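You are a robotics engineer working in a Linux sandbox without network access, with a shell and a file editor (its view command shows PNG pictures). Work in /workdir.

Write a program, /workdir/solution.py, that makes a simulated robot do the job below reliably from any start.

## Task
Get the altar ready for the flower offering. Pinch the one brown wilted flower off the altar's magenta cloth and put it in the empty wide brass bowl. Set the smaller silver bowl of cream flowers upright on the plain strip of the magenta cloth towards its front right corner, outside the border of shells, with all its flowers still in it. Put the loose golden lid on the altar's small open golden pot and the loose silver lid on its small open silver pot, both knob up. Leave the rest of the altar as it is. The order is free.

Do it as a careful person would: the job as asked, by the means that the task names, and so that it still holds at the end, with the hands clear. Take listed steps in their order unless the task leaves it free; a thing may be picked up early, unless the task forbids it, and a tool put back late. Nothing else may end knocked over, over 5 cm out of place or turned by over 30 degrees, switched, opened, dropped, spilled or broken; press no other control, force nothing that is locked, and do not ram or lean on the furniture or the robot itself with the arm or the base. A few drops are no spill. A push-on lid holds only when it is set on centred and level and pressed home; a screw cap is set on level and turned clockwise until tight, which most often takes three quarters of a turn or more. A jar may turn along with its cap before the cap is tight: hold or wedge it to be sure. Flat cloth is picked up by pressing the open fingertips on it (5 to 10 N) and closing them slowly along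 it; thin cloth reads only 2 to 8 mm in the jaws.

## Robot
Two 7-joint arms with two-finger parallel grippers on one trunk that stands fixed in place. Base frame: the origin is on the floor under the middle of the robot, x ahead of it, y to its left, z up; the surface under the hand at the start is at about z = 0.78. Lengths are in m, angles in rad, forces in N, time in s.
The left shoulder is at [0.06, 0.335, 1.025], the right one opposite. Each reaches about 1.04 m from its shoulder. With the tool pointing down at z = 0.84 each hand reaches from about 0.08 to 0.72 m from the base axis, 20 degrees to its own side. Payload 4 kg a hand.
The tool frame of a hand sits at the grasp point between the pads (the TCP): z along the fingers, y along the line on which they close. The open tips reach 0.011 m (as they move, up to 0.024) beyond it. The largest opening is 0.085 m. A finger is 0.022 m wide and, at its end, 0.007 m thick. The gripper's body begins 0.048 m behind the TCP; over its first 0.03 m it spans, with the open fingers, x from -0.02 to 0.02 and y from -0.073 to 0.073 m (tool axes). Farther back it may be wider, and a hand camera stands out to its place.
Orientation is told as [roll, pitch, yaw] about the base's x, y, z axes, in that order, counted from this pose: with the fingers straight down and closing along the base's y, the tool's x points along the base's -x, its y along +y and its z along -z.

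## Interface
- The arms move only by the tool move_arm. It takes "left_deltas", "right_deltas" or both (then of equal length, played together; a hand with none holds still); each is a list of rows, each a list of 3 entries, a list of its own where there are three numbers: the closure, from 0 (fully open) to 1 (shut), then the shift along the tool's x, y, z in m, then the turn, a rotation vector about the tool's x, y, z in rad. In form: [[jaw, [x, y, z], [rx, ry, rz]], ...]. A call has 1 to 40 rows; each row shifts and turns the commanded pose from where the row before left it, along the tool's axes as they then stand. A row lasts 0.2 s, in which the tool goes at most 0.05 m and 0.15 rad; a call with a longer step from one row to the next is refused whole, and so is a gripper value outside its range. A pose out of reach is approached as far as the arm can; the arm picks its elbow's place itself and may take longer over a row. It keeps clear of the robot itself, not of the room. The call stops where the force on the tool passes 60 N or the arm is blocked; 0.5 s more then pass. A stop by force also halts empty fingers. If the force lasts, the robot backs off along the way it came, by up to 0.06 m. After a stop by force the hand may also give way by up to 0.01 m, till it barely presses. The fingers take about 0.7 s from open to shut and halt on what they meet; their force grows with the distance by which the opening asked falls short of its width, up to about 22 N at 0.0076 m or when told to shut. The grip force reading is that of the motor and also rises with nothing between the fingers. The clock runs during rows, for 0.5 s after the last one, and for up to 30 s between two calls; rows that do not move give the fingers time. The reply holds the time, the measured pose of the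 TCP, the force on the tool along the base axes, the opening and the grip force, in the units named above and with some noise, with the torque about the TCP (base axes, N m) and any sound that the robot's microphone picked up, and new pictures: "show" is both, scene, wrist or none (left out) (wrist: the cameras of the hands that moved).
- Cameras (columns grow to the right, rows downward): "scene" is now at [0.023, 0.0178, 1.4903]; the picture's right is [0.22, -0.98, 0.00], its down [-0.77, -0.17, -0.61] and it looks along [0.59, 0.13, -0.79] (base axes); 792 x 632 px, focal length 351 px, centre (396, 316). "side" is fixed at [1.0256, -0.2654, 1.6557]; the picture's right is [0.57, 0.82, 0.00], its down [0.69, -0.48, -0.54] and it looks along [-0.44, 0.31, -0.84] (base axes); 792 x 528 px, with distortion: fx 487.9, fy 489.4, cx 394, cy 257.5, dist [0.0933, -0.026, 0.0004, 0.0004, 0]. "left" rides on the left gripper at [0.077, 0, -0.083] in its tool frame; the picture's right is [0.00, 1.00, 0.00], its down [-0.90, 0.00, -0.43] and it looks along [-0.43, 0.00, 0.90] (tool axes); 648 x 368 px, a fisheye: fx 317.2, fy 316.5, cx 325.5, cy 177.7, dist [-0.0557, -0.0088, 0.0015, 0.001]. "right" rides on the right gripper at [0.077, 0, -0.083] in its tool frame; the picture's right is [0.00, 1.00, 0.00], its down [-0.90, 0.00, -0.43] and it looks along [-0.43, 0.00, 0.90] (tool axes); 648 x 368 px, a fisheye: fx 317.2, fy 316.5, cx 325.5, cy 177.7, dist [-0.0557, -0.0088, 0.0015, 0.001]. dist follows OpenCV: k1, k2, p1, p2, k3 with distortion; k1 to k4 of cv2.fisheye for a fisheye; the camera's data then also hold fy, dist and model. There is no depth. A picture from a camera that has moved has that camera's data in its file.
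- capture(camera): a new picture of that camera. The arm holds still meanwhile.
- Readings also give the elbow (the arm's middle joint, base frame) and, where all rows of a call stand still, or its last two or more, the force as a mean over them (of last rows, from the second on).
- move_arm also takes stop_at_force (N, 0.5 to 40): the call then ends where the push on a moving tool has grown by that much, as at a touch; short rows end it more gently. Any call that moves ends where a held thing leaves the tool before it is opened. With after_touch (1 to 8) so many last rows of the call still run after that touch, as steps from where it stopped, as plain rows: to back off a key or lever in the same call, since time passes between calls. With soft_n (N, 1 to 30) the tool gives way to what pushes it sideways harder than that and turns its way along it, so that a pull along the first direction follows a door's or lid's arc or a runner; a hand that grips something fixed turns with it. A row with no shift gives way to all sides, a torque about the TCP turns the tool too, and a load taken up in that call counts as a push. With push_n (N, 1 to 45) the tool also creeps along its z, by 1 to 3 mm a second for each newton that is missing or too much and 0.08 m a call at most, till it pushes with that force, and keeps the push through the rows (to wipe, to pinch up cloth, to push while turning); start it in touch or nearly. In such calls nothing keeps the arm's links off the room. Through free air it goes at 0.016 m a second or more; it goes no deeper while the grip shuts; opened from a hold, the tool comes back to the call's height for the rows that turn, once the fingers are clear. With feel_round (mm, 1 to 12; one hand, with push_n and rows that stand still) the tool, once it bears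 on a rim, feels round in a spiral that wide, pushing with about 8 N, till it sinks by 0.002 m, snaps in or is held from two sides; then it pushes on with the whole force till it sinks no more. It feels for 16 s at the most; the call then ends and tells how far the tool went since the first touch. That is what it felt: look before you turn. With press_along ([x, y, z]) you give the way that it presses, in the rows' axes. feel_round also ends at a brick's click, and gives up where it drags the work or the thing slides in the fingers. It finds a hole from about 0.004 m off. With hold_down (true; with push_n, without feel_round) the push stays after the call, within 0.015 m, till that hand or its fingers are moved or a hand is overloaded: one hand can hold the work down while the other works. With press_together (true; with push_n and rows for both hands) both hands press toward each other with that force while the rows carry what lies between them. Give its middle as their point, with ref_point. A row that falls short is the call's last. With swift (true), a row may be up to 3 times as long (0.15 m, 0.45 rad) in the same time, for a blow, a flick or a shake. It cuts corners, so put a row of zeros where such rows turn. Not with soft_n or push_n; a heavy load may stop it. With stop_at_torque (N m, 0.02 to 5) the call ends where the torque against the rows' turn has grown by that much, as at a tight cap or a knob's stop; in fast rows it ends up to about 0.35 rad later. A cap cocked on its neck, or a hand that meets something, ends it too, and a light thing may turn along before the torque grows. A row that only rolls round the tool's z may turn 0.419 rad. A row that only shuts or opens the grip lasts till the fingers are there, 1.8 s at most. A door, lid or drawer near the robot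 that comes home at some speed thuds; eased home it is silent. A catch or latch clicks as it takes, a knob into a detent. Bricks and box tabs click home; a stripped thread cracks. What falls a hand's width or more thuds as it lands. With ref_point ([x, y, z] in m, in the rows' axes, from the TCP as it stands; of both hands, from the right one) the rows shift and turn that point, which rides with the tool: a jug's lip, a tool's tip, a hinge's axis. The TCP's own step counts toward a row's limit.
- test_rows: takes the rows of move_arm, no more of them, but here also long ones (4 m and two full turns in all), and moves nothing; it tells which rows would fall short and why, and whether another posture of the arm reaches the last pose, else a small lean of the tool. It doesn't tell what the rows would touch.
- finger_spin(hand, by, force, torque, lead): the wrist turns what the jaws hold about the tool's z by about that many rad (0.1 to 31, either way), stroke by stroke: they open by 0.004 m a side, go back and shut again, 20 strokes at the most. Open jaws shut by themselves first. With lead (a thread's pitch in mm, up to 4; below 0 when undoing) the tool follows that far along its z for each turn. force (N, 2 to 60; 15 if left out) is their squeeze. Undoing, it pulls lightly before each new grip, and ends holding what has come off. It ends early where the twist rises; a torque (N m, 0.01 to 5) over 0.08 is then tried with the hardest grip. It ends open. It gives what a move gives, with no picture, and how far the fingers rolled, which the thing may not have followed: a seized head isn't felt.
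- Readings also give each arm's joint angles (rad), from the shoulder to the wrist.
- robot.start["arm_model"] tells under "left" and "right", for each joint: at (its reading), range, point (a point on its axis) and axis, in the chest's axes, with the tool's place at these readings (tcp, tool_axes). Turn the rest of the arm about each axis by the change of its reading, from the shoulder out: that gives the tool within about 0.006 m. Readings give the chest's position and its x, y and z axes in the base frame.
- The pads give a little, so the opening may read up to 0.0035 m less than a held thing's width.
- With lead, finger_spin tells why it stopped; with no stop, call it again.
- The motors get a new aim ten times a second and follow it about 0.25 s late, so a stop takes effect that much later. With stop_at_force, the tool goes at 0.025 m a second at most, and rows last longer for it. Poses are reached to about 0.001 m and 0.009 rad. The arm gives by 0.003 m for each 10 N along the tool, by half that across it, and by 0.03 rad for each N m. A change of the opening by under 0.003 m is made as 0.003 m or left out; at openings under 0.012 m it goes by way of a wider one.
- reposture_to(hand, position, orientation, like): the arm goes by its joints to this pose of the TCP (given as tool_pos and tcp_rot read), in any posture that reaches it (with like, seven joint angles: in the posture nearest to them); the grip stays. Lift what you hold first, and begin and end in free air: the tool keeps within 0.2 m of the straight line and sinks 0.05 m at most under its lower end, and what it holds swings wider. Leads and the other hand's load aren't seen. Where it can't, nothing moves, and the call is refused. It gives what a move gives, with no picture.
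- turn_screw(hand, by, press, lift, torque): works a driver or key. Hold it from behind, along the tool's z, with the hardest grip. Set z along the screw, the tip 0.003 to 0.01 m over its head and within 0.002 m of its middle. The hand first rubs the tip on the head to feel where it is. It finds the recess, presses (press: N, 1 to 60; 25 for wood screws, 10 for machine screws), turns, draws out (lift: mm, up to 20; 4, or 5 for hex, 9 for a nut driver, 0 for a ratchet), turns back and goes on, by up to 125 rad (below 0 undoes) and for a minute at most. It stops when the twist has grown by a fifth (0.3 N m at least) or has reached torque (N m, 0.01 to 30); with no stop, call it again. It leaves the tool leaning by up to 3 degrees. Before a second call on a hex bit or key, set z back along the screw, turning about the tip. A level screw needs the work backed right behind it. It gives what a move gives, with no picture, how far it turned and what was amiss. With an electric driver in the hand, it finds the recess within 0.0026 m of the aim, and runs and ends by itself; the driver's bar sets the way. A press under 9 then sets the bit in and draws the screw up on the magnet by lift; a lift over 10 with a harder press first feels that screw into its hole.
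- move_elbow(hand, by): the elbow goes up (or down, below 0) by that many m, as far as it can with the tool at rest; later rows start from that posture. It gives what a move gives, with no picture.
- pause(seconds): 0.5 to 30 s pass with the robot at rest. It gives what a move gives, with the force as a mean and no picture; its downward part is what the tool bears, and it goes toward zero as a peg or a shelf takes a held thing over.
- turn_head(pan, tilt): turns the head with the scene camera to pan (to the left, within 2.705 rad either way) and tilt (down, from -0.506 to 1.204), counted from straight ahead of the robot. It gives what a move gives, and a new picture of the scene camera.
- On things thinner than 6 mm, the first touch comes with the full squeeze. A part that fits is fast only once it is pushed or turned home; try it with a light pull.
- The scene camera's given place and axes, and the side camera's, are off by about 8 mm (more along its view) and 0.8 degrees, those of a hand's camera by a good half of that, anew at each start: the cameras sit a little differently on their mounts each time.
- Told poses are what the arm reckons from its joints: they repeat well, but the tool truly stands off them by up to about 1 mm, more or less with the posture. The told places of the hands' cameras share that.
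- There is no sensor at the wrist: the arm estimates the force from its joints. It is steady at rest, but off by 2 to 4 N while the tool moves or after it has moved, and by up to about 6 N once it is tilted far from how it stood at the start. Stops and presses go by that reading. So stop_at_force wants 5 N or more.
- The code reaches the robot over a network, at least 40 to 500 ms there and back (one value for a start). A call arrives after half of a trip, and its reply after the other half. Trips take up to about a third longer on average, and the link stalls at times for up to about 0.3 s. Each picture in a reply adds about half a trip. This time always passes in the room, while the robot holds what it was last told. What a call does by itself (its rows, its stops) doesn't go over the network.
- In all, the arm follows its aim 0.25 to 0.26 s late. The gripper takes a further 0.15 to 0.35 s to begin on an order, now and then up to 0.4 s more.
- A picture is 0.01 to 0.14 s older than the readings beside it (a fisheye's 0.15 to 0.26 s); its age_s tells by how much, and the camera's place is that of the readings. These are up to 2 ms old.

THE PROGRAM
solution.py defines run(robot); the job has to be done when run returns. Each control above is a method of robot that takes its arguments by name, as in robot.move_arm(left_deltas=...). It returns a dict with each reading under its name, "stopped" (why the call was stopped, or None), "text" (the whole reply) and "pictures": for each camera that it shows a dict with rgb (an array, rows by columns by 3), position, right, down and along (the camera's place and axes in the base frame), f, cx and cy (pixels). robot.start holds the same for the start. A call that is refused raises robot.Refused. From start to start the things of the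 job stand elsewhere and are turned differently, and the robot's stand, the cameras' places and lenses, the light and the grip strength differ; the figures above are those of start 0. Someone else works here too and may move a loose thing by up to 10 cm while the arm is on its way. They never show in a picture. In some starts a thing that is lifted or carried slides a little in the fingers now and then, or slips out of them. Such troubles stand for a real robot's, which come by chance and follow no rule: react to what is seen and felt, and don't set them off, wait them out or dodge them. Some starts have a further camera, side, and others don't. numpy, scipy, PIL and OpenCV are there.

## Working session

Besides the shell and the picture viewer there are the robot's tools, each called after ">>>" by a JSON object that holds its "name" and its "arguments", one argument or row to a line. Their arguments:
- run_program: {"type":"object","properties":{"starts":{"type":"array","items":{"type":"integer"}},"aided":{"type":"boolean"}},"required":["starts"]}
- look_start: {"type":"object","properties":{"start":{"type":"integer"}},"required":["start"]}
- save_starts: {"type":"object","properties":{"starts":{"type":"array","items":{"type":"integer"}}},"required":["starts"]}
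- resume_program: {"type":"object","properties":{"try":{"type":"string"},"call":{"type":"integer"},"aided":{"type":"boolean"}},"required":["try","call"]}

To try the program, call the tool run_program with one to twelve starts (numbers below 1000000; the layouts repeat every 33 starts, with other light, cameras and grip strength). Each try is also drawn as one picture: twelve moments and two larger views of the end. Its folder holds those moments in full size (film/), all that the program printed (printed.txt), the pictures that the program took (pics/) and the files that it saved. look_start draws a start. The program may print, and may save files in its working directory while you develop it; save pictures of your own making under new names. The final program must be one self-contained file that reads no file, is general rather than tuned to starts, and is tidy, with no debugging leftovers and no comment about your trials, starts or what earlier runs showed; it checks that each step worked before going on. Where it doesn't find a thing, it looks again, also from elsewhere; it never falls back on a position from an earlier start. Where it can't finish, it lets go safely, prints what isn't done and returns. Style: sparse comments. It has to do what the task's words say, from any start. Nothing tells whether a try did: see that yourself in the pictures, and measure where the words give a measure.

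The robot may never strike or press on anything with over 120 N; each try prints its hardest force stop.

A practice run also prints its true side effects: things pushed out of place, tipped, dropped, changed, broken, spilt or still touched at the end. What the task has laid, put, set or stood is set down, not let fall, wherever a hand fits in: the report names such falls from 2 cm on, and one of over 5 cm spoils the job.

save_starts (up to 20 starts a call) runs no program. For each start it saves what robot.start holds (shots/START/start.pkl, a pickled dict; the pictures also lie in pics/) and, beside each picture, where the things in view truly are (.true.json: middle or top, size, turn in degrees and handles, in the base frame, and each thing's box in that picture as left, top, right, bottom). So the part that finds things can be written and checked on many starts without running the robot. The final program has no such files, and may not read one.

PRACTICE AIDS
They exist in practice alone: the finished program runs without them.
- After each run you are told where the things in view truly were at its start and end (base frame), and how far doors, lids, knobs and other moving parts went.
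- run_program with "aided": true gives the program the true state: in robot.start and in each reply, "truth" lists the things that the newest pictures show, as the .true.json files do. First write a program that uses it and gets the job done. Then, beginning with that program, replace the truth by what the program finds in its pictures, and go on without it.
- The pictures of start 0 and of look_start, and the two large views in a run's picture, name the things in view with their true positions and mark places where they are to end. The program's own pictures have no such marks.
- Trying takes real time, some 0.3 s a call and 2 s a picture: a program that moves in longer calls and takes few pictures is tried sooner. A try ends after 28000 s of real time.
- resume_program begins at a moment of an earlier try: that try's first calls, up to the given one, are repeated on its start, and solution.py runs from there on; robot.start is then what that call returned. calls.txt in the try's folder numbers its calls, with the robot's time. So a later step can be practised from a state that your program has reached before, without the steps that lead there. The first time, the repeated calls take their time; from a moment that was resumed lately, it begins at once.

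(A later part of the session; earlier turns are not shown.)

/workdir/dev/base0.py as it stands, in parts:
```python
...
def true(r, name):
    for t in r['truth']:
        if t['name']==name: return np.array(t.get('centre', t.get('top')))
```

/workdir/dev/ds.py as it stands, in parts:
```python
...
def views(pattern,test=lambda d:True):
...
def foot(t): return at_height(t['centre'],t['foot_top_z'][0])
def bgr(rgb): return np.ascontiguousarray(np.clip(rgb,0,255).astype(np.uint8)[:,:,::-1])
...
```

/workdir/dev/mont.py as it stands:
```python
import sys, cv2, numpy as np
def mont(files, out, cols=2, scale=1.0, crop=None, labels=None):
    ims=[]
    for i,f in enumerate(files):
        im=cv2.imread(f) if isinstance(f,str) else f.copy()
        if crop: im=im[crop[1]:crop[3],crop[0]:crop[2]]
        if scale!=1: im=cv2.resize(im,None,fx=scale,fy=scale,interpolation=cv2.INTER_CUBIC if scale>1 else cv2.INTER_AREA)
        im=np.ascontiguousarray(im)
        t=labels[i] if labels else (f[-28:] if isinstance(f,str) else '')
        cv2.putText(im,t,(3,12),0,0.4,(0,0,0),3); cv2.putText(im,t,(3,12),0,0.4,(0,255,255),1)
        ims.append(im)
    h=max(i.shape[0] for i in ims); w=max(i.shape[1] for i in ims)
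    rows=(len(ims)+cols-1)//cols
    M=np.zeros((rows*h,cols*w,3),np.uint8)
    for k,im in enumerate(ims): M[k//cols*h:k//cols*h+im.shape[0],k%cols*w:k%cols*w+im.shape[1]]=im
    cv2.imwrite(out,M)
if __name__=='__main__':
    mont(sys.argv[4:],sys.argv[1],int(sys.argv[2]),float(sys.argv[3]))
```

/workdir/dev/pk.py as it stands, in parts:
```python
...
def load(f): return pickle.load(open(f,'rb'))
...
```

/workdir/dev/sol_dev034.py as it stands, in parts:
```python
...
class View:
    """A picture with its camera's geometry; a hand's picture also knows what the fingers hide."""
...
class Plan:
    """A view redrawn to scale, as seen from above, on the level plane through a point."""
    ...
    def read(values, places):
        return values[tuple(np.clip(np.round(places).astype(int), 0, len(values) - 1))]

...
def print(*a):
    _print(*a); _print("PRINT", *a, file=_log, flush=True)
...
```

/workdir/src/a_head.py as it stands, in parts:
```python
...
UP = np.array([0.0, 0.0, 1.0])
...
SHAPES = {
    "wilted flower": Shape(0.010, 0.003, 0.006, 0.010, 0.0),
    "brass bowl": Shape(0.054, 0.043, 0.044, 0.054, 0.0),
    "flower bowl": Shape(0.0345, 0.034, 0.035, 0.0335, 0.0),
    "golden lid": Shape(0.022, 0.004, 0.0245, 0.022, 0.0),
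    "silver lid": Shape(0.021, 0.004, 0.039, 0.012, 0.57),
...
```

```bash
cd /workdir && sed -n 330,620p src/e_job.py; cat src/harness.py src/droplid.py
```

```text
            arm.grip(width)
            if arm.steady_squeeze() > 0.4:
                self.take_up(arm, name, place)
                arm.shift(0.003 * UP)
                if arm.steady_squeeze() > 0.3:
                    return
                arm.load = None
        self.missing.add(name)
        raise Setback(f"the pinch missed the {name}")

    def clear_flower(self, arm):
        flower, bowl, floor = "wilted flower", "brass bowl", 0.009 * UP

        def over_bowl(place):
            tilts = (0.15, 0.05, 0.3, 0.45, 0.6)
            axes = self.choose_attitude(arm, place + floor, FINGERTIPS, tilts, 0.03, (bowl, flower))
            return place - axes @ FINGERTIPS + 0.064 * UP - 0.025 * axes[:, 0], axes

        self.pinch_flower(arm, flower)
        try:
            place, axes, _ = self.close_in(arm, bowl, over_bowl)
            tcp = place + floor - axes @ FINGERTIPS
            arm.follow([(at_height(tcp, arm.aim[0][2]), axes), (tcp + 0.02 * UP, axes)], 0.1)
            if arm.feel(tcp) > 0.006:
                self.check_load(arm)
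                raise Setback("the fingers met something on their way into the brass bowl")
            self.release(arm, 0.03)
        except Slip as slip:
            print(slip)
        place, _, view = self.close_in(arm, bowl, over_bowl)
        if find_petals(view, place + 0.005 * UP, 0.028, least=0.075) is None:
            self.missing.add(flower)
            raise Setback("the wilted flower is not in the brass bowl")
        self.places[flower] = place

    def carry_aside(self, arm):
        """Takes the load low along the altar's front towards the plain strip, so that it need not cross the shells."""
        name, (tcp, axes) = arm.load.name, arm.aim
        foot = tcp + axes @ arm.load.foot
        strip = self.altar.local(self.border.place(*-self.border.half, 0.0))[1]
        way = self.altar.place(self.altar.local(foot)[0], strip, COUNTER) - foot
        steps = []
        for step in np.linspace(0.02 * UP, 0.02 * UP + way, 20):
            if not (outside(foot + step, self.things(without=(name,)), SHAPES[name].radius + 0.005)
                    and clearance(tcp + step, axes, arm.opening, [self.altar]) > 0
                    and clearance(tcp + step, axes, arm.opening, self.flanks()) > 0.015):
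                break
            steps.append(step)
        if steps:
            arm.follow([(tcp + step, axes) for step in steps], 0.1)
            self.check_load(arm)

    def set_bowl(self, arm):
        name = "flower bowl"
        grasp = (SHAPES[name].rim - 0.002) * UP
        front, right = self.altar.local(self.border.place(*-self.border.half, 0.0))
        goal = self.altar.place(front + 0.075, (right - self.altar.half[1]) / 2, CLOTH)
        if not outside(goal, self.things(without=(name,)), SHAPES[name].radius):
            raise Impasse("the place for the flower bowl is not free")
        tilt = next((tilt for tilt in np.arange(0.15, 1.0, 0.05)
                     if arm.reaches(goal + grasp + 0.04 * UP, attitude(arm.bearing(goal) + 0.3, tilt))), 1.0)
        arm.width = FULL_OPENING

        def over_bowl(place):
            axes = self.choose_attitude(arm, place + grasp, np.zeros(3), (tilt,), FULL_OPENING, (name,))
            return place + grasp - 0.05 * axes[:, 2], axes

        place, axes, _ = self.close_in(arm, name, over_bowl)
        self.bowl_fell |= self.lost_at.get(name, place)[2] > place[2] + 0.04
        arm.move(at_height(place, arm.aim[0][2]))
        if arm.feel(place + grasp) > 0.005:
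            raise Setback("the fingers met something on their way round the flower bowl")
        arm.grip(0.06)
        if not (arm.holds() and arm.opening < 0.076):
            raise Setback("the grip missed the flower bowl")
        self.take_up(arm, name, place)
        if place[2] < CLOTH:
            self.carry_aside(arm)
        axes = self.choose_attitude(arm, goal + grasp, np.zeros(3), (tilt,), FULL_OPENING, (name,))
        self.travel(arm, goal + grasp + 0.015 * UP, axes, 0.15)
        foot = held_foot(arm.look(), name, arm.load.foot)
        self.set_down(arm, goal - axes @ foot, 0.012)
        self.release(arm, FULL_OPENING)
        arm.shift(0.03 * UP - 0.03 * axes[:, 2])
        sighting = self.spot(arm.look(), name, [CLOTH], goal, 0.01)
        if sighting is None:
            self.missing.add(name)
            raise Setback("the flower bowl does not stand where it should")
        self.places[name] = sighting[1]

    def cover(self, metal, arm):
        lid, pot = f"{metal} lid", f"{metal} pot"
        knob = (SHAPES[lid].height - KNOB_RADIUS) * UP
        in_tool = np.array([0.0, 0.0, tip_length(2 * KNOB_RADIUS) - (0.0035 if metal == "golden" else 0.007)])
        seat = at_height(self.places[pot], SEAT)
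        for tilt in np.arange(0.3 if metal == "golden" else 0.4, 1.2, 0.02):
            axes = attitude(arm.bearing(seat), tilt)
            if arm.reaches(seat + knob + 0.02 * UP - axes @ in_tool, axes):
                break
        if tilt > 0.8:
            in_tool[0] = -0.004
        arm.width = 0.05

        def over_lid(place):
            axes = self.choose_attitude(arm, place + knob, in_tool, (tilt,), 0.03, (lid,))
            return place + knob - axes @ in_tool - 0.045 * axes[:, 2], axes

        def before_pot(place):
            axes = attitude(arm.bearing(place), tilt)
            back = at_height(axes[:, 0], 0.0) / np.cos(tilt) * np.interp(tilt, (0.6, 1.0), (0.05, 0.09))
            return at_height(place, SEAT + 0.0185) - back - axes @ arm.load.foot, axes

        place, axes, _ = self.close_in(arm, lid, over_lid)
        tcp = place + knob - axes @ in_tool
        arm.width = 0.024
        arm.move(at_height(tcp, arm.aim[0][2]))
        if arm.feel(tcp) > 0.002:
            raise Setback(f"the fingers met something on their way to the {lid}")
        arm.grip(0.0)
        if not (arm.holds() and arm.opening < 0.012):
            raise Setback(f"the grip missed the {lid}'s knob")
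        self.take_up(arm, lid, place)

        place, axes, view = self.close_in(arm, pot, before_pot)
        foot = held_foot(view, lid, arm.load.foot * [1, 0, 1])
        seat = at_height(place, SEAT)
        self.travel(arm, seat + 0.012 * UP - axes @ foot, axes)
        arm.rest()
        self.set_down(arm, seat - arm.axes @ foot, 0.0)
        self.release(arm, 0.056)
        self.settle_lid(arm, lid, seat, in_tool)

    def settle_lid(self, arm, lid, seat, in_tool):
        """Looks at a lid that was let go on its pot, and eases it towards the middle until it lies level."""
        height = arm.tcp[2]
        for _ in range(6):
            arm.shift(-0.012 * arm.axes[:, 2])
            view = arm.look()
            sighting = self.spot(view, lid, [SEAT])
            if sighting is None:
                self.missing.add(lid)
                raise Setback(f"the {lid} is not on its pot")
            knob = foot = self.places[lid] = sighting[1]
            if lid == "silver lid":
                knob, foot = find_knob(view, foot), outline_middle(view, lid, foot)
            if apart(foot, seat) > (0.0045 if lid == "silver lid" else 0.003):
                ease = seat - foot
            elif apart(knob, foot) > 0.0013:
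                ease = at_height(knob - foot, 0.0) * 0.002 / apart(knob, foot)
                seat = foot + ease
            else:
                arm.shift(0.02 * UP - 0.02 * arm.axes[:, 2])
                return
            arm.width = 0.024
            arm.move(at_height(knob - arm.axes @ in_tool, height), speed=0.05)
            arm.grip(0.0)
            arm.follow([(arm.aim[0] + 0.001 * UP + share * ease, arm.aim[1]) for share in (0, 1)], 0.01)
            arm.grip(0.056)
        raise Setback(f"the {lid} does not lie level")

    def grasp_for_fallen(self, arm, lid, point, in_tool, heading, lean):
        """The attitude in which to take a fallen lid, and the tilt that then stands it up or, lacking room, keeps it."""
        blocks, options = self.flanks() + self.low_blocks(), []
        tilts = np.linspace(-0.6, 1.0, 9)
        for turn in np.radians(np.arange(0, 360, 15)):
            for tilt in tilts:
                axes = attitude(heading + turn, tilt)
                poses = [point - axes @ in_tool - back * axes[:, 2] for back in (0.0, 0.04)]
                if np.cos(heading + turn - arm.bearing(point)) < -0.2 or not all(arm.reaches(p, axes) for p in poses):
                    continue
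                room = min(clearance(pose, axes, arm.width, blocks) for pose in poses)
                final = tilts[-1] if np.cos(turn) > 0 else tilts[0]
                if not (lean and abs(np.sin(turn)) < 0.3 and abs(final - tilt) > 1.3):
                    final = tilt
                options.append((150 * min(room, 0.005) + abs(final - tilt) + 0.3 * abs(np.cos(turn)), axes, final))
        if not options:
            raise Impasse(f"the {lid} has fallen out of reach")
        return max(options, key=lambda option: option[0])[1:]

    def rescue_lid(self, arm, lid, near):
        """Brings a lid that has fallen about here out onto the open counter; tells whether there was one."""
        front = -self.altar.half[0]
        views = [self.view_from(arm, viewpoint) for viewpoint in self.viewpoints_round(arm, near, ASLANT)]
        fallen = len(views) > 1 and find_fallen(
            views, lid, at_height(near, COUNTER), 0.12,
            lambda points: (self.altar.local(points)[..., 0] < front + 0.02) & outside(points, self.things()))
        if not fallen:
            return False

        def drawn_out(tcp):
            x, y = self.altar.local(tcp)
            return self.altar.place(min(x, front - 0.1), y, tcp[2] + 0.015)

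        middle, heading, lean = fallen
        point = middle if lean else at_height(middle, COUNTER + SHAPES[lid].height - KNOB_RADIUS)
        arm.width = 0.062 if lean else 0.03
        in_tool = np.array([0.0, 0.0, 0.014])
        axes, tilt = self.grasp_for_fallen(arm, lid, point, in_tool, heading, lean)
        tcp = point - axes @ in_tool
        self.places[lid] = at_height(middle, COUNTER)
        self.travel(arm, drawn_out(tcp - 0.04 * axes[:, 2]), axes)
        if arm.feel(tcp - 0.04 * axes[:, 2]) > 0.004 or arm.feel(tcp) > 0.008:
            raise Setback(f"the fingers met something on their way to the fallen {lid}")
        arm.grip(0.0)
        if not arm.holds():
            raise Setback(f"the grip missed the fallen {lid}")
        self.take_up(arm, lid, middle)
        arm.follow([(tcp + 0.003 * UP, axes), (drawn_out(tcp), axes)], 0.05)
        self.check_load(arm)

        others = self.things(without=(lid,))
        place = max((self.altar.place(front - x, y, point[2]) for x in (0.17, 0.24) for y in (0.19, 0.3)),
                    key=lambda place: min([0.12, *(block.distance(place) for block in others)]))
        axes = self.choose_attitude(arm, place, in_tool, (tilt,), 0.07, (lid,))
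        self.travel(arm, place - axes @ in_tool + 0.02 * UP, axes)
        self.set_down(arm, place - axes @ in_tool, 0.008)
        self.release(arm, 0.07)
        arm.shift(0.05 * UP)
        return True

    # ---- the whole

    def let_go(self, arm):
        """Puts what the hand holds back where it came from, and lifts the hand clear."""
        arm.rest()
        if arm.load:
            tcp, axes = arm.load.origin
            try:
                self.travel(arm, tcp + 0.02 * UP, axes)
            except Setback as setback:
                print(setback)
        if arm.load:
            arm.rest()
            arm.feel(at_height(arm.tcp, arm.load.origin[0][2]))
            arm.load = None
        arm.grip(min(max(arm.width, arm.opening + 0.015), FULL_OPENING))
        if arm.tcp[2] < CLOTH + 0.12:
            arm.shift(0.03 * UP - 0.03 * arm.axes[:, 2])

    def attempt(self, arm, step, needs=()):
        """Tries a step until it has worked, looking anew for whatever went missing; tells whether it did."""
        for _ in range(6):
            try:
                for name in needs:
                    if name in self.missing or name not in self.places:
                        self.search(arm, name)
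                step(arm)
                return True
            except (Setback, self.robot.Refused) as setback:
                print(setback)
                self.let_go(arm)
                if isinstance(setback, Impasse):
                    break
        return False

    def carry_out(self):
        self.make_way(self.left)
        self.make_way(self.right)
        self.locate_altar()
        for arm in (self.right, self.left):
            ready = self.attempt(arm, self.calibrate) and self.attempt(arm, self.survey)
            for task in [task for task in self.undone if task.arm is arm and ready]:
                if self.attempt(arm, task.step, task.needs):
                    self.undone.remove(task)
            self.attempt(arm, self.park)
            if not ready:
                return


def run(robot):
    job = Job(robot)
    try:
        job.carry_out()
    except (Setback, robot.Refused) as setback:
        print(setback)
    for task in job.undone:
        print("Not done:", task.words)
    if job.bowl_fell:
        print("Not made sure: the flower bowl fell far enough to lose flowers")
    elif not job.undone:
        print("The altar is ready.")


# ================= development harness =================
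import pickle as _pickle, inspect as _inspect, time as _time
_NAMES = {"wilted flower": "wilted jasmine flower", "brass bowl": "brass offering bowl", "flower bowl": "small flower bowl",
          "golden lid": "golden turmeric pot lid", "silver lid": "silver kumkum pot lid",
          "golden pot": "golden turmeric pot", "silver pot": "silver kumkum pot"}
_S = dict(truth=None, n=0, calls=0, last={})
_log = open("log.txt", "w")
_print = print
def print(*a):
    _print(*a); _print("PRINT", *a, file=_log, flush=True)
def _where():
    return [f.function for f in _inspect.stack()[2:12] if f.function in dir(Job) + dir(Arm) and not f.function.startswith("_")]
class _Spy:
    def __init__(s, robot):
        s._r = robot; s.start = robot.start; s.Refused = robot.Refused
        s._see(robot.start)
    def _see(s, r):
        if r.get("truth") is None: return
        _S["truth"] = r["truth"]
        for t in r["truth"]:
            if t["name"] == "magenta cloth": _S["goal"] = np.array(t["top"])
            if t["name"] in _NAMES.values():
                v = (t["centre"], t["tilt"], t["foot_top_z"])
                if _S["last"].get(t["name"]) != v: _print("      T", t["name"], *v, file=_log)
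                _S["last"][t["name"]] = v
    def __getattr__(s, k):
        def call(**kw):
            r = getattr(s._r, k)(**kw); _S["calls"] += 1
            h = "left" if "left_deltas" in kw else "right" if "right_deltas" in kw else kw.get("hand")
            if h and k != "test_rows":
                extra = [l for l in r["text"].split("\n") if not l.startswith(("left_", "right_", "clock", "chest", "head", "left joints", "right joints"))]
                _print(_S["calls"], r["clock"], "<".join(_where()[:3]), h[0], len(kw.get(h + "_deltas", [])), r[h + "_tool_pos"], "w", r[h + "_opening"], "g", r[h + "_grip_force"],
                       "F", r[h + "_wrist_force"], "q", np.round(r[h + "_joint angles"], 1).tolist(), " | ".join(extra)[:170], file=_log, flush=True)
            s._see(r)
            return r
        return call
def _keep(view, hand):
    w = _where()
    _pickle.dump(dict(picture=view.picture, tool=view.tool, hand=hand, truth=_S["truth"], last=dict(_S["last"]), goal=_S.get("goal"), where=w, call=_S["calls"],
                      mount=_S.get(hand, np.zeros(6)), places=dict(_S["job"].places)), open("v%03d.pkl" % _S["n"], "wb"))
    _print("   VIEW", _S["n"], hand, "<".join(w[:3]), file=_log, flush=True)
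    view.truth = _S["truth"]; _S["n"] += 1
    return view
_look, _head, _init, _run, _set_down = Arm.look, Job.head_view, Job.__init__, run, Job.set_down
def _look2(self):
    _S[self.hand] = self.mount
    return _keep(_look(self), self.hand)
def _init2(self, robot):
    _S["job"] = self; _init(self, robot)
Arm.look, Job.__init__ = _look2, _init2
def _traced(f):
    def g(view, *a, **k):
        r = f(view, *a, **k)
        name = a[0] if isinstance(a[0], str) else "wilted flower"
        t = _S["last"].get(_NAMES.get(name))
        if f.__name__ == "held_foot": _print("     H", name, np.round(a[1] * 1000, 1), np.round(r * 1000, 1), file=_log)
        elif r: _print("     S", name, round(r[0], 2), np.round(r[1], 4), "err", t and np.round((r[1] - t[0])[:2] * 1000, 1), file=_log)
        elif "survey" not in _where(): _print("     S", name, None, file=_log)
        return r
    return g
find_round, find_flower, held_foot = _traced(find_round), _traced(find_flower), _traced(held_foot)
Job.head_view = lambda self, *a: _keep(_head(self, *a), "scene")
def run(robot):
    _run(_Spy(robot))
    _print("CPU", _time.process_time(), "mounts", np.round(_S["job"].left.mount * 1000, 1), np.round(_S["job"].right.mount * 1000, 1), file=_log, flush=True)
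    L = {k: _S["last"].get(n) for k, n in _NAMES.items()}
    if all(L.values()):
        print("END", *[f"{m} off {apart(L[m + ' lid'][0], L[m + ' pot'][0]) * 1000:.0f} z {L[m + ' lid'][0][2]} tilt {L[m + ' lid'][1]};" for m in ("golden", "silver")],
              f"flower off {apart(L['wilted flower'][0], L['brass bowl'][0]) * 1000:.0f}; bowl off {apart(L['flower bowl'][0], _S['goal']) * 1000:.0f} tilt {L['flower bowl'][1]}")

_petals = find_petals
def find_petals(view, middle, reach, *a, **k):
    r = _petals(view, middle, reach, *a, **k)
    t = _S["last"].get(_NAMES["wilted flower"])
    _print("     P", round(reach, 3), r and (round(float(r[0]), 2), t and np.round((r[1] - t[0])[:2] * 1000, 1)), file=_log)
    return r

_fallen = find_fallen
def find_fallen(views, name, *a):
    r = _fallen(views, name, *a)
    _print("     F", name, len(views), r and (np.round(r[0], 4), np.round(r[1:], 2)), _S["last"].get(_NAMES[name]), file=_log)
    return r


# ===== emulated lid drops at the altar's edge (development only) =====
_PENDING = ["golden lid", "silver lid"]
_play0 = Arm._play
def _play_drop(self, poses, **options):
    if self.load and self.load.name in _PENDING and "close_in" in [f.function for f in _inspect.stack()[:5]]:
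        rng = np.random.default_rng(len(_PENDING) + int(abs(self.robot.start["right_tool_pos"][0]) * 1e4 + abs(self.robot.start["left_tool_pos"][1]) * 1e8))
        _PENDING.remove(self.load.name)
        poses = [self.aim, *poses]
        gaps = [float(_S["job"].altar.distance(t + a @ self.load.foot)) for t, a in poses]
        want = max(rng.uniform(0.002, 0.02), min(gaps) + 1e-5)
        k = max(next(i for i, g in enumerate(gaps) if g < want), 1)
        _play0(self, poses[1:k] + [between(poses[k - 1], poses[k], np.clip((want - gaps[k - 1]) / (gaps[k] - gaps[k - 1]), 0, 1))])
        width = self.width
        self.grip(0.025)
        print("(emulated drop)", self.load.name, np.round(self.tcp, 3), round(want, 3))
        self.grip(width)
        self.halted = True
        return False
    return _play0(self, poses, **options)
Arm._play = _play_drop
_init3 = Job.__init__
def _init4(self, robot):
    _init3(self, robot); self.undone = self.undone[2:]
Job.__init__ = _init4
```

```bash
cd /workdir && ls runs/034_start40 | head -5; cat runs/034_start40/printed.txt; grep -n "PRINT\|  T golden turmeric pot lid\|     F \|     H " runs/034_start40/log.txt | cut -c1-170 | head -70
```

```text
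calls.txt
film
film.png
log.txt
pics
(emulated drop) silver lid [0.649 0.226 0.933] 0.015
the silver lid slipped out of the fingers
(emulated drop) golden lid [0.657 0.207 0.934] 0.007
the golden lid slipped out of the fingers
the golden lid is not on its pot
the golden lid is not on its pot
the golden lid is not on its pot
the golden lid is not on its pot
the golden lid is not on its pot
Not done: the golden lid onto its pot
END golden off 5 z 0.892 tilt 14; silver off 1 z 0.896 tilt 0; flower off 222; bowl off 257 tilt 0
4:      T golden turmeric pot lid [0.377, 0.132, 0.792] 0 [0.78, 0.804]
69:PRINT (emulated drop) silver lid [0.649 0.226 0.933] 0.015
71:PRINT the silver lid slipped out of the fingers
91:     H silver lid [-12.7  -0.   48.8] [-11.    0.5  49.5]
113:      T golden turmeric pot lid [0.377, 0.131, 0.792] 0 [0.78, 0.804]
115:      T golden turmeric pot lid [0.662, 0.206, 0.907] 0 [0.894, 0.919]
118:      T golden turmeric pot lid [0.594, 0.212, 0.792] 0 [0.78, 0.804]
119:PRINT (emulated drop) golden lid [0.657 0.207 0.934] 0.007
121:PRINT the golden lid slipped out of the fingers
135:      T golden turmeric pot lid [0.594, 0.211, 0.792] 0 [0.78, 0.804]
137:      T golden turmeric pot lid [0.662, 0.205, 0.906] 0 [0.894, 0.919]
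138:      T golden turmeric pot lid [0.662, 0.205, 0.907] 0 [0.895, 0.919]
141:     H golden lid [-5.6 -0.  39.5] [-4.1 -9.1 40. ]
143:      T golden turmeric pot lid [0.707, 0.187, 0.905] 0 [0.893, 0.917]
144:      T golden turmeric pot lid [0.707, 0.187, 0.906] 0 [0.894, 0.918]
146:      T golden turmeric pot lid [0.707, 0.187, 0.906] 0 [0.893, 0.918]
148:      T golden turmeric pot lid [0.707, 0.187, 0.897] 0 [0.885, 0.909]
151:      T golden turmeric pot lid [0.708, 0.187, 0.892] 0 [0.88, 0.904]
154:      T golden turmeric pot lid [0.709, 0.19, 0.892] 14 [0.872, 0.911]
159:PRINT the golden lid is not on its pot
173:      T golden turmeric pot lid [0.709, 0.188, 0.892] 0 [0.88, 0.905]
176:      T golden turmeric pot lid [0.662, 0.205, 0.911] 0 [0.899, 0.923]
180:     H golden lid [-5.5 -0.  40.8] [-4.3 -8.9 41.2]
182:      T golden turmeric pot lid [0.71, 0.186, 0.908] 0 [0.896, 0.921]
183:      T golden turmeric pot lid [0.709, 0.186, 0.909] 0 [0.897, 0.921]
185:      T golden turmeric pot lid [0.709, 0.185, 0.909] 0 [0.896, 0.921]
187:      T golden turmeric pot lid [0.709, 0.186, 0.901] 0 [0.888, 0.913]
189:      T golden turmeric pot lid [0.709, 0.186, 0.893] 0 [0.881, 0.905]
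191:      T golden turmeric pot lid [0.71, 0.189, 0.892] 14 [0.873, 0.911]
195:PRINT the golden lid is not on its pot
210:      T golden turmeric pot lid [0.711, 0.187, 0.892] 0 [0.88, 0.904]
213:      T golden turmeric pot lid [0.663, 0.205, 0.911] 0 [0.899, 0.924]
215:      T golden turmeric pot lid [0.663, 0.204, 0.911] 0 [0.899, 0.923]
218:     H golden lid [-6.6 -0.  40.9] [-5.4 -8.5 41.3]
220:      T golden turmeric pot lid [0.709, 0.185, 0.908] 0 [0.896, 0.921]
221:      T golden turmeric pot lid [0.709, 0.185, 0.909] 0 [0.896, 0.921]
223:      T golden turmeric pot lid [0.709, 0.185, 0.909] 1 [0.896, 0.921]
225:      T golden turmeric pot lid [0.709, 0.185, 0.9] 0 [0.888, 0.912]
227:      T golden turmeric pot lid [0.709, 0.185, 0.893] 1 [0.881, 0.905]
229:      T golden turmeric pot lid [0.71, 0.188, 0.892] 13 [0.873, 0.911]
233:PRINT the golden lid is not on its pot
248:      T golden turmeric pot lid [0.71, 0.184, 0.892] 0 [0.88, 0.904]
251:      T golden turmeric pot lid [0.665, 0.203, 0.91] 0 [0.898, 0.922]
255:     H golden lid [-7.5 -0.  40.3] [-6.6 -8.8 40.6]
257:      T golden turmeric pot lid [0.71, 0.184, 0.909] 0 [0.897, 0.921]
259:      T golden turmeric pot lid [0.711, 0.184, 0.909] 0 [0.897, 0.921]
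261:      T golden turmeric pot lid [0.71, 0.184, 0.9] 0 [0.888, 0.912]
263:      T golden turmeric pot lid [0.71, 0.184, 0.893] 1 [0.881, 0.905]
265:      T golden turmeric pot lid [0.711, 0.187, 0.892] 13 [0.873, 0.911]
269:PRINT the golden lid is not on its pot
283:      T golden turmeric pot lid [0.71, 0.185, 0.892] 0 [0.88, 0.905]
286:      T golden turmeric pot lid [0.663, 0.205, 0.911] 0 [0.899, 0.923]
288:      T golden turmeric pot lid [0.663, 0.204, 0.911] 0 [0.899, 0.923]
291:     H golden lid [-6.3  0.  40.8] [-5.4 -8.4 41.2]
293:      T golden turmeric pot lid [0.709, 0.185, 0.908] 1 [0.896, 0.921]
294:      T golden turmeric pot lid [0.709, 0.185, 0.909] 1 [0.896, 0.921]
297:      T golden turmeric pot lid [0.708, 0.185, 0.899] 1 [0.887, 0.912]
299:      T golden turmeric pot lid [0.708, 0.185, 0.893] 1 [0.88, 0.905]
301:      T golden turmeric pot lid [0.709, 0.188, 0.892] 14 [0.873, 0.911]
305:PRINT the golden lid is not on its pot
310:PRINT Not done: the golden lid onto its pot
312:PRINT END golden off 5 z 0.892 tilt 14; silver off 1 z 0.896 tilt 0; flower off 222; bowl off 257 tilt 0
```

```bash
cd /workdir && diff <(cat src/a_head.py src/b_view.py src/c_find.py src/d_arm.py src/e_job.py) dev/sol_031.py | grep '^>' | cut -c1-130
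```

```text
>              (-0.3, 0.42, 0.34, 0.4), (-0.3, 0.02, 0.34, 0.42), (-0.14, 0.0, 0.34, 0.47),
> def roundness(plan, radius):
>     """For each place on a plan, how much of a circle round it runs along edges."""
>     edges *= seen / (np.abs(edges) + 0.05)
>         last = self.altar.local(self.places.pop(name, arm.tcp)) + [self.altar.half[0], 0.0]
>         nearby = []
>         for offset in ((0.0, 0.0), (-0.05, 0.05), (0.05, -0.03)):
>             pose = self.viewing_pose(*last + offset, 0.29, 0.45)
>             if arm.reaches(*pose) and clearance(*pose, FULL_OPENING, self.flanks()) > 0.015:
>                 nearby.append((*last + offset, 0.29, 0.45))
>         usual = np.array(sorted(VIEWPOINTS[arm.hand], key=lambda viewpoint: apart(viewpoint, last)))
>         for viewpoints in ([*nearby, *usual], usual + [-0.04, -0.03 * arm.side, 0.0, 0.05]):
>             best = None
>             for viewpoint in viewpoints:
>                 sighting = self.spot(self.view_from(arm, viewpoint), name, LEVELS[name])
>                 twice = sighting and best and apart(sighting[1], best[1]) < 0.01
>                 if sighting and sighting[0] > 0.8 or twice and name == "wilted flower":
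>                     best = sighting
>                     break
>                 best = max(filter(None, (best, sighting)), key=lambda sighting: sighting[0], default=None)
>             if best:
>                 self.places[name] = best[1]
>                 self.missing.discard(name)
>                 return
>         raise Impasse(f"the {name} is nowhere to be seen")
```

```bash
cd /workdir && cat dev/ds.py; sed -n 125,160p runs/034_start40/log.txt | cut -c1-190; grep -h "     H " runs/*/log.txt | awk '{print $2}' | sort | uniq -c
```

```text
import sys,glob,pickle,os,numpy as np,cv2
sys.path.insert(0,'/workdir/dev')
from mont import mont
for _f in ('a_head','b_view','c_find','d_arm'):
    if os.path.exists(f'/workdir/src/{_f}.py'): exec(compile(open(f'/workdir/src/{_f}.py').read(),_f,'exec'))
NAMES = {"wilted flower": "wilted jasmine flower", "brass bowl": "brass offering bowl", "flower bowl": "small flower bowl",
          "golden lid": "golden turmeric pot lid", "silver lid": "silver kumkum pot lid",
          "golden pot": "golden turmeric pot", "silver pot": "silver kumkum pot"}
def views(pattern,test=lambda d:True):
    for run in sorted(sum([glob.glob('/workdir/runs/'+p) for p in pattern.split()],[])):
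        final={}
        files=sorted(glob.glob(run+'/v*.pkl'))
        for f in files:
            d=pickle.load(open(f,'rb'))
            if not test(d): continue
            v=View(d['picture'],d['mount'],d['tool']); v.d=d; v.tag=run.split('/')[-1].replace('_start','s')+f[-8:-4]
            v.true={k:t for k,n in NAMES.items() for t in (d['truth'] or []) if t['name']==n}
            yield v
def foot(t): return at_height(t['centre'],t['foot_top_z'][0])
def bgr(rgb): return np.ascontiguousarray(np.clip(rgb,0,255).astype(np.uint8)[:,:,::-1])
import json
def pic(f):
    j=json.load(open(f[:-4]+'.json')); j={k:(np.array(x) if isinstance(x,list) else x) for k,x in j.items()}
    j['rgb']=cv2.imread(f)[:,:,::-1]
    return View(j)
   VIEW 21 left view_from<scan<search
     S golden lid 0.95 [0.5945 0.2103 0.78  ] err [ 0.5 -1.7]
     S golden lid None
     S golden lid None
106 189.8 follow<travel<close_in l 5 [0.5758, 0.2149, 0.8634] w 0.05 g 0.1 F [-0.1, -1.9, 2.1] q [-0.0, 0.6, -0.3, 1.8, 0.4, 0.5, -0.3] 
   VIEW 22 left close_in<cover<attempt
     S golden lid 0.96 [0.5941 0.2106 0.78  ] err [ 0.1 -1.4]
109 192.5 follow<move<cover l 3 [0.5882, 0.2122, 0.8637] w 0.0239 g 0.1 F [0.2, -1.3, 1.0] q [-0.0, 0.6, -0.3, 1.8, 0.4, 0.5, -0.3] 
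110 195.4 feel<cover<attempt l 11 [0.5879, 0.2118, 0.8195] w 0.0239 g 0.1 F [-0.6, -1.6, 1.9] q [0.0, 0.7, -0.3, 1.8, 0.4, 0.4, -0.4] 
111 197.3 grip<cover<attempt l 3 [0.5879, 0.2116, 0.8194] w 0.008 g 31.0 F [-0.5, -1.6, 1.6] q [0.0, 0.7, -0.3, 1.8, 0.4, 0.4, -0.4] 
      T golden turmeric pot lid [0.594, 0.211, 0.792] 0 [0.78, 0.804]
112 200.0 follow<travel<close_in l 10 [0.6556, 0.2059, 0.9336] w 0.008 g 30.9 F [0.0, -1.5, 0.4] q [-0.0, 0.6, -0.4, 1.4, 0.3, 0.8, -0.2] 
      T golden turmeric pot lid [0.662, 0.205, 0.906] 0 [0.894, 0.919]
      T golden turmeric pot lid [0.662, 0.205, 0.907] 0 [0.895, 0.919]
   VIEW 23 left close_in<cover<attempt
     S golden pot 0.93 [0.7105 0.1951 0.855 ] err [-0.5 -0.9]
     H golden lid [-5.6 -0.  39.5] [-4.1 -9.1 40. ]
115 203.4 follow<travel<cover l 5 [0.701, 0.1879, 0.9324] w 0.008 g 30.3 F [-1.5, -1.9, -1.0] q [0.0, 0.7, -0.3, 1.2, 0.3, 0.9, -0.2] 
      T golden turmeric pot lid [0.707, 0.187, 0.905] 0 [0.893, 0.917]
      T golden turmeric pot lid [0.707, 0.187, 0.906] 0 [0.894, 0.918]
117 205.8 follow<move<set_down l 3 [0.7009, 0.1882, 0.9328] w 0.008 g 30.9 F [-1.3, -1.8, -0.6] q [0.0, 0.7, -0.3, 1.2, 0.3, 0.9, -0.2] 
      T golden turmeric pot lid [0.707, 0.187, 0.906] 0 [0.893, 0.918]
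118 207.1 feel<set_down<cover l 3 [0.7005, 0.1876, 0.9243] w 0.008 g 31.0 F [0.6, -3.1, 2.8] q [0.0, 0.7, -0.3, 1.3, 0.3, 0.9, -0.2] 
      T golden turmeric pot lid [0.707, 0.187, 0.897] 0 [0.885, 0.909]
119 209.6 feel<set_down<cover l 9 [0.7012, 0.1875, 0.9195] w 0.008 g 30.7 F [0.2, -2.5, 4.9] q [0.0, 0.7, -0.3, 1.3, 0.3, 0.9, -0.2] 
      T wilted jasmine flower [0.702, -0.205, 0.858] 1 [0.855, 0.861]
      T golden turmeric pot lid [0.708, 0.187, 0.892] 0 [0.88, 0.904]
      T golden turmeric pot [0.711, 0.196, 0.867] 1 [0.854, 0.881]
120 212.3 grip<release<cover l 3 [0.7011, 0.1874, 0.9195] w 0.0561 g 0.2 F [-0.3, -0.4, 1.1] q [0.0, 0.7, -0.3, 1.3, 0.3, 0.9, -0.2] 
      T golden turmeric pot lid [0.709, 0.19, 0.892] 14 [0.872, 0.911]
      T golden turmeric pot [0.712, 0.195, 0.868] 0 [0.854, 0.881]
121 213.5 follow<move<shift l 3 [0.6971, 0.1884, 0.928] w 0.0561 g 0.0 F [1.0, -1.7, 0.6] q [0.0, 0.7, -0.3, 1.3, 0.3, 0.9, -0.2] 
   VIEW 24 left settle_lid<cover<attempt
     S golden lid None
PRINT the golden lid is not on its pot
125 218.2 grip<let_go<attempt l 3 [0.6972, 0.1883, 0.9279] w 0.0708 g 0.1 F [0.9, -1.7, 0.6] q [0.0, 0.7, -0.3, 1.3, 0.3, 0.9, -0.2] 
     31 flower
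     37 golden
     33 silver
```

```bash
cd /workdir && grep "     H " runs/*/log.txt | sed 's/runs\///;s/\/log.txt: *H//' | awk '{$1=$1};1' | column -c 200 | head -60; ls runs | wc -l; du -sh runs; cat > dev/t4.py <<'E'
exec(open('/workdir/dev/ds.py').read())
vs=list(views('034_start40'))
v=vs[23]
im=bgr(v.rgb)
cv2.imwrite('/workdir/dev/o.png',cv2.resize(im[60:368,170:490],None,fx=3,fy=3,interpolation=cv2.INTER_CUBIC))
E
python3 dev/t4.py
```

```text
118
2.9G	runsbash: column: command not found
```

View /workdir/dev/o.png

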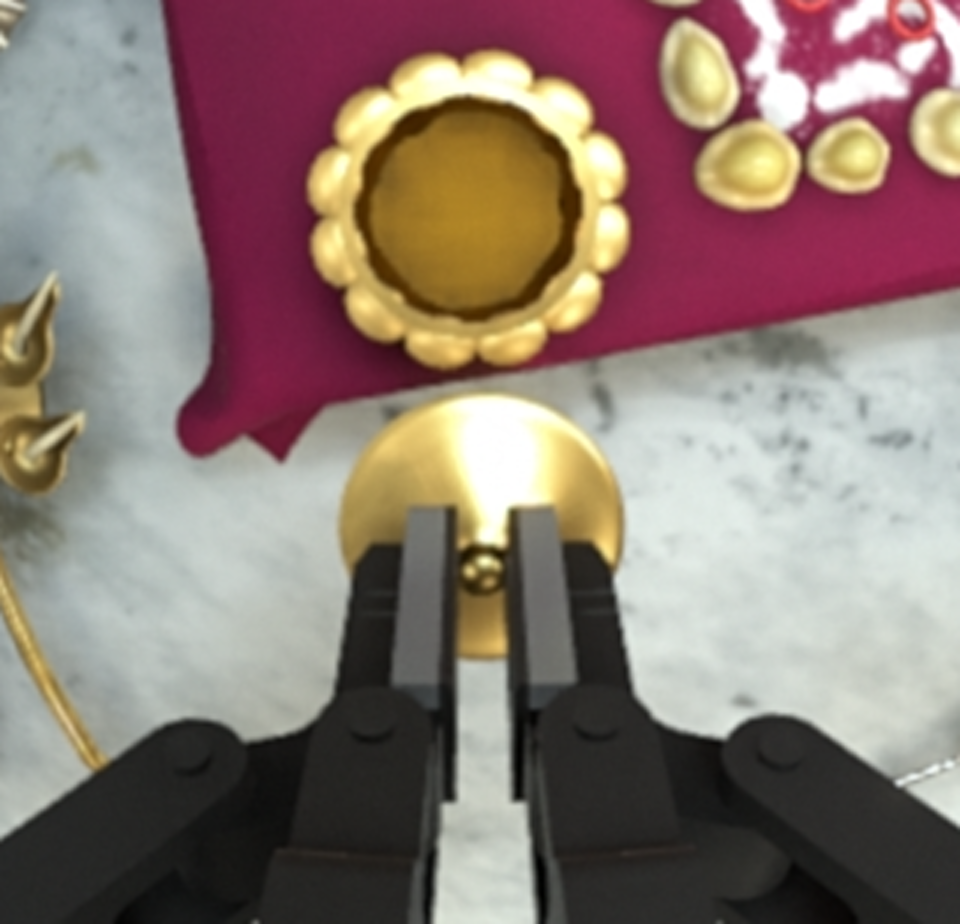

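```bash
cd /workdir && cat > dev/t5.py <<'E'
exec(open('/workdir/dev/ds.py').read())
out=[]
def test(d):
    w=d['where']
    return d['tool'] is not None and ((w[:2]==['close_in','cover'] and d['tool'][2]<0.012) or (w[:1]==['set_bowl'] and d['tool'][2]<0.078))
for v in views('0*',test):
    tcp,axes,op=v.tool
    names=['flower bowl'] if op>0.02 else ['golden lid','silver lid']
    c=[(np.linalg.norm(np.array(v.true[n]['centre'])-tcp),n) for n in names if n in v.true]
    if not c or min(c)[0]>0.05: continue
    n=min(c)[1]
    out.append(dict(tag=v.tag,name=n,d=v.d,true=v.true))
pickle.dump(out,open('/workdir/dev/held.pkl','wb'))
from collections import Counter
print(Counter(o['name'] for o in out)); print(Counter(o['tag'][:3] for o in out))
E
python3 dev/t5.py; grep "     H " runs/*/log.txt | sed 's/runs\///;s/\/log.txt: *H//;s/_start/s/' | awk '{$1=$1};1' | paste - - - | cut -c1-220
```

```text
Counter({'golden lid': 49, 'silver lid': 44, 'flower bowl': 43})
Counter({'010': 29, '022': 24, '023': 19, '013': 18, '024': 17, '034': 10, '008': 6, '030': 6, '029': 4, '033': 3})
013s11 flower bowl [-4.8 0.7 32.2] [-3.7 0.4 32.4]	013s11 silver lid [-13.4 -0. 49.5] [-12.8 0.7 49.8]	013s11 golden lid [-5.3 0. 39.5] [-4.9 0.7 39.6]
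013s15 flower bowl [-4. -0. 31.4] [-4.1 -0.3 31.4]	013s15 silver lid [-30.6 -0. 39.9] [-30.6 -0. 39.9]	013s15 golden lid [-5.2 -0. 39.9] [-4.9 -1. 40. ]
013s16 flower bowl [-7.2 0.3 30.9] [-5.7 -0. 31.2]	013s16 silver lid [-34.2 -0. 34.4] [-34.2 -0. 34.4]	013s16 golden lid [-5.9 -0. 41.7] [-5.5 -0.1 41.8]
013s25 flower bowl [-6.5 -0.2 32.2] [-5.2 0.7 32.4]	013s25 silver lid [-14.3 0. 49.8] [-14.4 0.4 49.7]	013s25 golden lid [-5.7 0. 40.7] [-5.8 0.2 40.7]
013s3 flower bowl [-4.7 -0.8 31.5] [-5.5 -0.4 31.4]	013s3 silver lid [-14.4 -0. 48.7] [-12.9 0.7 49.4]	013s3 golden lid [-5.3 -0. 40.8] [-5.2 0.8 40.9]
013s7 flower bowl [-5.3 0.5 32.5] [-4.7 0.3 32.6]	013s7 silver lid [-13.4 0. 49.8] [-13. 0.5 50. ]	013s7 golden lid [-6.1 -0. 41.2] [-6.1 0.1 41.2]
022s10 flower bowl [-5.4 0.6 31.3] [-4.1 -0. 31.5]	022s10 silver lid [-13.1 -0. 49.6] [-12.3 0.4 49.9]	022s10 golden lid [-5.6 -0. 40.2] [-5.4 -0.2 40.3]
022s12 flower bowl [-4.3 0.2 31.4] [-3.3 0.1 31.6]	022s12 silver lid [-12.6 -0. 49.5] [-13.1 0.1 49.3]	022s12 golden lid [-6.1 -0. 41. ] [-5.7 0.1 41.1]
022s15 flower bowl [-4.1 -0.7 31.4] [-3.6 0.6 31.5]	022s15 silver lid [-30.9 -0. 40.5] [-30.9 -0. 40.5]	022s15 golden lid [-6.4 0. 40.2] [-5.9 -0.3 40.3]
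022s24 flower bowl [-8.1 -0.2 31.6] [-7.5 0.5 31.7]	022s24 silver lid [-18.5 -0. 46.8] [-18.1 -0.3 47.1]	022s24 golden lid [-6.6 0. 40.3] [-5.9 0.3 40.5]
022s3 flower bowl [-4.3 -0.7 32.5] [-5.5 -0. 32.3]	022s3 silver lid [-14.3 -0. 49.2] [-12.1 0.5 50.1]	022s3 golden lid [-5.5 -0. 40.3] [-5.3 0.6 40.3]
022s6 flower bowl [-5.4 1. 32.2] [-5.6 0.5 32.1]	022s6 silver lid [-12.9 0. 48.9] [-11.8 0.6 49.4]	022s6 golden lid [-5.6 -0. 39.8] [-5.8 -0.4 39.7]
022s7 flower bowl [-5.8 1.1 34.4] [-6.9 -0.6 34.3]	022s7 silver lid [-13.3 -0. 49.3] [-12.8 0. 49.6]	022s7 golden lid [-5.8 -0. 39.7] [-5.3 0.3 39.8]
022s8 flower bowl [-4.7 -0.9 31.3] [-3.9 0.3 31.5]	022s8 silver lid [-13.4 0. 49.1] [-13.7 1. 48.9]	022s8 golden lid [-6.8 -0. 40.3] [-6.5 0.7 40.4]
023s14 flower bowl [-5. -0.2 31.2] [-3.4 0.3 31.4]	023s14 silver lid [-13.1 -0. 48.9] [-12.6 0. 49.1]	023s14 golden lid [-6.6 -0. 40.2] [-6.5 0.4 40.3]
023s17 flower bowl [-4.4 0.7 32. ] [-4. 0.2 32.1]	023s17 silver lid [-13.6 0. 49.8] [-12.2 0.6 50.4]	023s17 golden lid [-4.9 -0. 39.4] [-5. -0.2 39.4]
023s17 golden lid [-6.2 -0. 39.1] [-5.3 -0.2 39.4]	023s18 flower bowl [-4.7 -0.2 31.3] [-4.1 -0. 31.3]	023s18 silver lid [-16.2 -0. 48.3] [-15.2 -0.1 48.8]
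023s18 golden lid [-6.1 0. 39.8] [-5.8 0.5 39.9]	023s19 flower bowl [-5.8 0. 33.4] [-5.5 0.3 33.5]	023s19 silver lid [-12.6 -0. 50. ] [-14.1 0.4 49.4]
023s19 golden lid [-5.2 -0. 39.8] [-5.5 -0.5 39.7]	023s20 flower bowl [-4.6 -0.3 31.6] [-4.4 0.1 31.6]	023s20 silver lid [-13.5 -0. 48.8] [-12.4 0.9 49.3]
023s20 golden lid [-5.5 -0. 40. ] [-5.2 0.4 40.1]	023s21 flower bowl [-3.7 0.2 32.2] [-3.1 -0.1 32.3]	023s21 silver lid [-13.9 0. 49.7] [-12.7 0.7 50.2]
023s21 golden lid [-5.7 -0. 40.4] [-5.6 0.6 40.4]	024s22 flower bowl [-4.7 0.2 31.6] [-4.6 0. 31.6]	024s22 silver lid [-13.7 0. 49.2] [-12.3 -0.2 49.9]
024s22 golden lid [-5.9 -0. 40.6] [-5.5 0.3 40.7]	024s23 flower bowl [-4.1 0.1 32. ] [-3.5 -0. 32.1]	024s23 silver lid [-13.3 -0. 49.9] [-11.8 0.2 50.5]
024s23 golden lid [-5.7 -0. 40.3] [-5.7 1. 40.3]	024s26 flower bowl [-4.9 0.6 31.7] [-3.7 0.2 31.9]	024s26 silver lid [-13.5 0. 48.5] [-13.1 0. 48.6]
024s26 golden lid [-5.7 -0. 40. ] [-5.9 -0.2 40. ]	024s27 silver lid [-13.4 -0. 49.2] [-12.7 0.7 49.5]	024s27 golden lid [-6. -0. 40.9] [-5.7 0.5 40.9]
024s28 flower bowl [-4.3 0.3 31.9] [-4.8 0.1 31.8]	024s28 silver lid [-12.9 0. 49.2] [-11.5 0.7 49.9]	024s28 golden lid [-5.6 -0. 41. ] [-5.6 -0. 41. ]
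024s29 flower bowl [-5.1 0.2 32.1] [-4. 0.5 32.3]	024s29 silver lid [-13.5 -0. 49.4] [-13.3 0.7 49.5]	024s29 golden lid [-6. -0. 40.] [-5.6 -0.6 40.1]
029s148 silver lid [-34.1 -0. 34.6] [-34.1 -0. 34.6]	029s48 silver lid [-31.4 0. 39.7] [-31.4 0. 39.7]	029s49 silver lid [-33.3 0. 36. ] [-33.3 0. 36. ]
029s57 silver lid [-18.6 0. 46.8] [-18.4 0.8 47. ]	030s30 flower bowl [-4.7 -0.3 31.6] [-4.5 0.3 31.7]	030s31 flower bowl [-4.9 -0.3 33.1] [-4.5 0.1 33.2]
030s32 flower bowl [-5. 0.2 32.8] [-4.5 0.1 32.9]	030s33 flower bowl [-4.9 -0.7 31.9] [-3.8 -0.1 32.1]	030s35 flower bowl [-5.1 -0.3 32.6] [-4. -0.1 32.8]
030s37 flower bowl [-4.6 -0.2 33. ] [-3.9 -0. 33.1]	033s38 golden lid [-5.8 0. 39.5] [-5.5 -0.5 39.5]	033s40 silver lid [-13.3 0. 49.2] [-13.3 0. 49.2]
033s41 golden lid [-6.5 0. 40.5] [-6. 0.3 40.6]	034s36 golden lid [-5.9 0. 41. ] [-5. 0.3 41.3]	034s38 golden lid [-6.2 0. 40.3] [-6.6 -0.7 40.2]
034s39 silver lid [-13.6 0. 49.3] [-13.2 0.1 49.5]	034s39 golden lid [-6.9 0. 39.7] [-6.8 -0.5 39.8]	034s40 silver lid [-12.7 -0. 48.8] [-11. 0.5 49.5]
034s40 golden lid [-5.6 -0. 39.5] [-4.1 -9.1 40. ]	034s40 golden lid [-5.5 -0. 40.8] [-4.3 -8.9 41.2]	034s40 golden lid [-6.6 -0. 40.9] [-5.4 -8.5 41.3]
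034s40 golden lid [-7.5 -0. 40.3] [-6.6 -8.8 40.6]	034s40 golden lid [-6.3 0. 40.8] [-5.4 -8.4 41.2]	
```

```bash
cd /workdir && cat dev/mont.py; cat > dev/t6.py <<'E'
exec(open('/workdir/dev/ds.py').read())
data=pickle.load(open('/workdir/dev/held.pkl','rb'))
tiles=[]
for o in data:
    if o['name']!=sys.argv[1]: continue
    d=o['d']; v=View(d['picture'],d['mount'],d['tool'])
    f=foot(o['true'][o['name']])
    p=Plan(v,f+SHAPES[o['name']].rim*UP,0.035,0.0005)
    im=bgr(p.rgb*(0.4+0.6*p.seen[...,None]))
    cv2.putText(im,o['tag'][:-4],(2,136),0,0.4,(0,255,0))
    tiles.append(im)
while len(tiles)%10: tiles.append(0*tiles[0])
cv2.imwrite('/workdir/dev/o%s.png'%sys.argv[1][0],np.vstack([np.hstack(tiles[i:i+10]) for i in range(0,len(tiles),10)]))
E
python3 dev/t6.py "golden lid"; python3 dev/t6.py "silver lid"; python3 -c "
import cv2,numpy as np
cv2.imwrite('dev/o.png',np.vstack([cv2.imread('dev/og.png'),cv2.imread('dev/os.png')]))"
```

```text
import sys, cv2, numpy as np
def mont(files, out, cols=2, scale=1.0, crop=None, labels=None):
    ims=[]
    for i,f in enumerate(files):
        im=cv2.imread(f) if isinstance(f,str) else f.copy()
        if crop: im=im[crop[1]:crop[3],crop[0]:crop[2]]
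        if scale!=1: im=cv2.resize(im,None,fx=scale,fy=scale,interpolation=cv2.INTER_CUBIC if scale>1 else cv2.INTER_AREA)
        im=np.ascontiguousarray(im)
        t=labels[i] if labels else (f[-28:] if isinstance(f,str) else '')
        cv2.putText(im,t,(3,12),0,0.4,(0,0,0),3); cv2.putText(im,t,(3,12),0,0.4,(0,255,255),1)
        ims.append(im)
    h=max(i.shape[0] for i in ims); w=max(i.shape[1] for i in ims)
    rows=(len(ims)+cols-1)//cols
    M=np.zeros((rows*h,cols*w,3),np.uint8)
    for k,im in enumerate(ims): M[k//cols*h:k//cols*h+im.shape[0],k%cols*w:k%cols*w+im.shape[1]]=im
    cv2.imwrite(out,M)
if __name__=='__main__':
    mont(sys.argv[4:],sys.argv[1],int(sys.argv[2]),float(sys.argv[3]))
```

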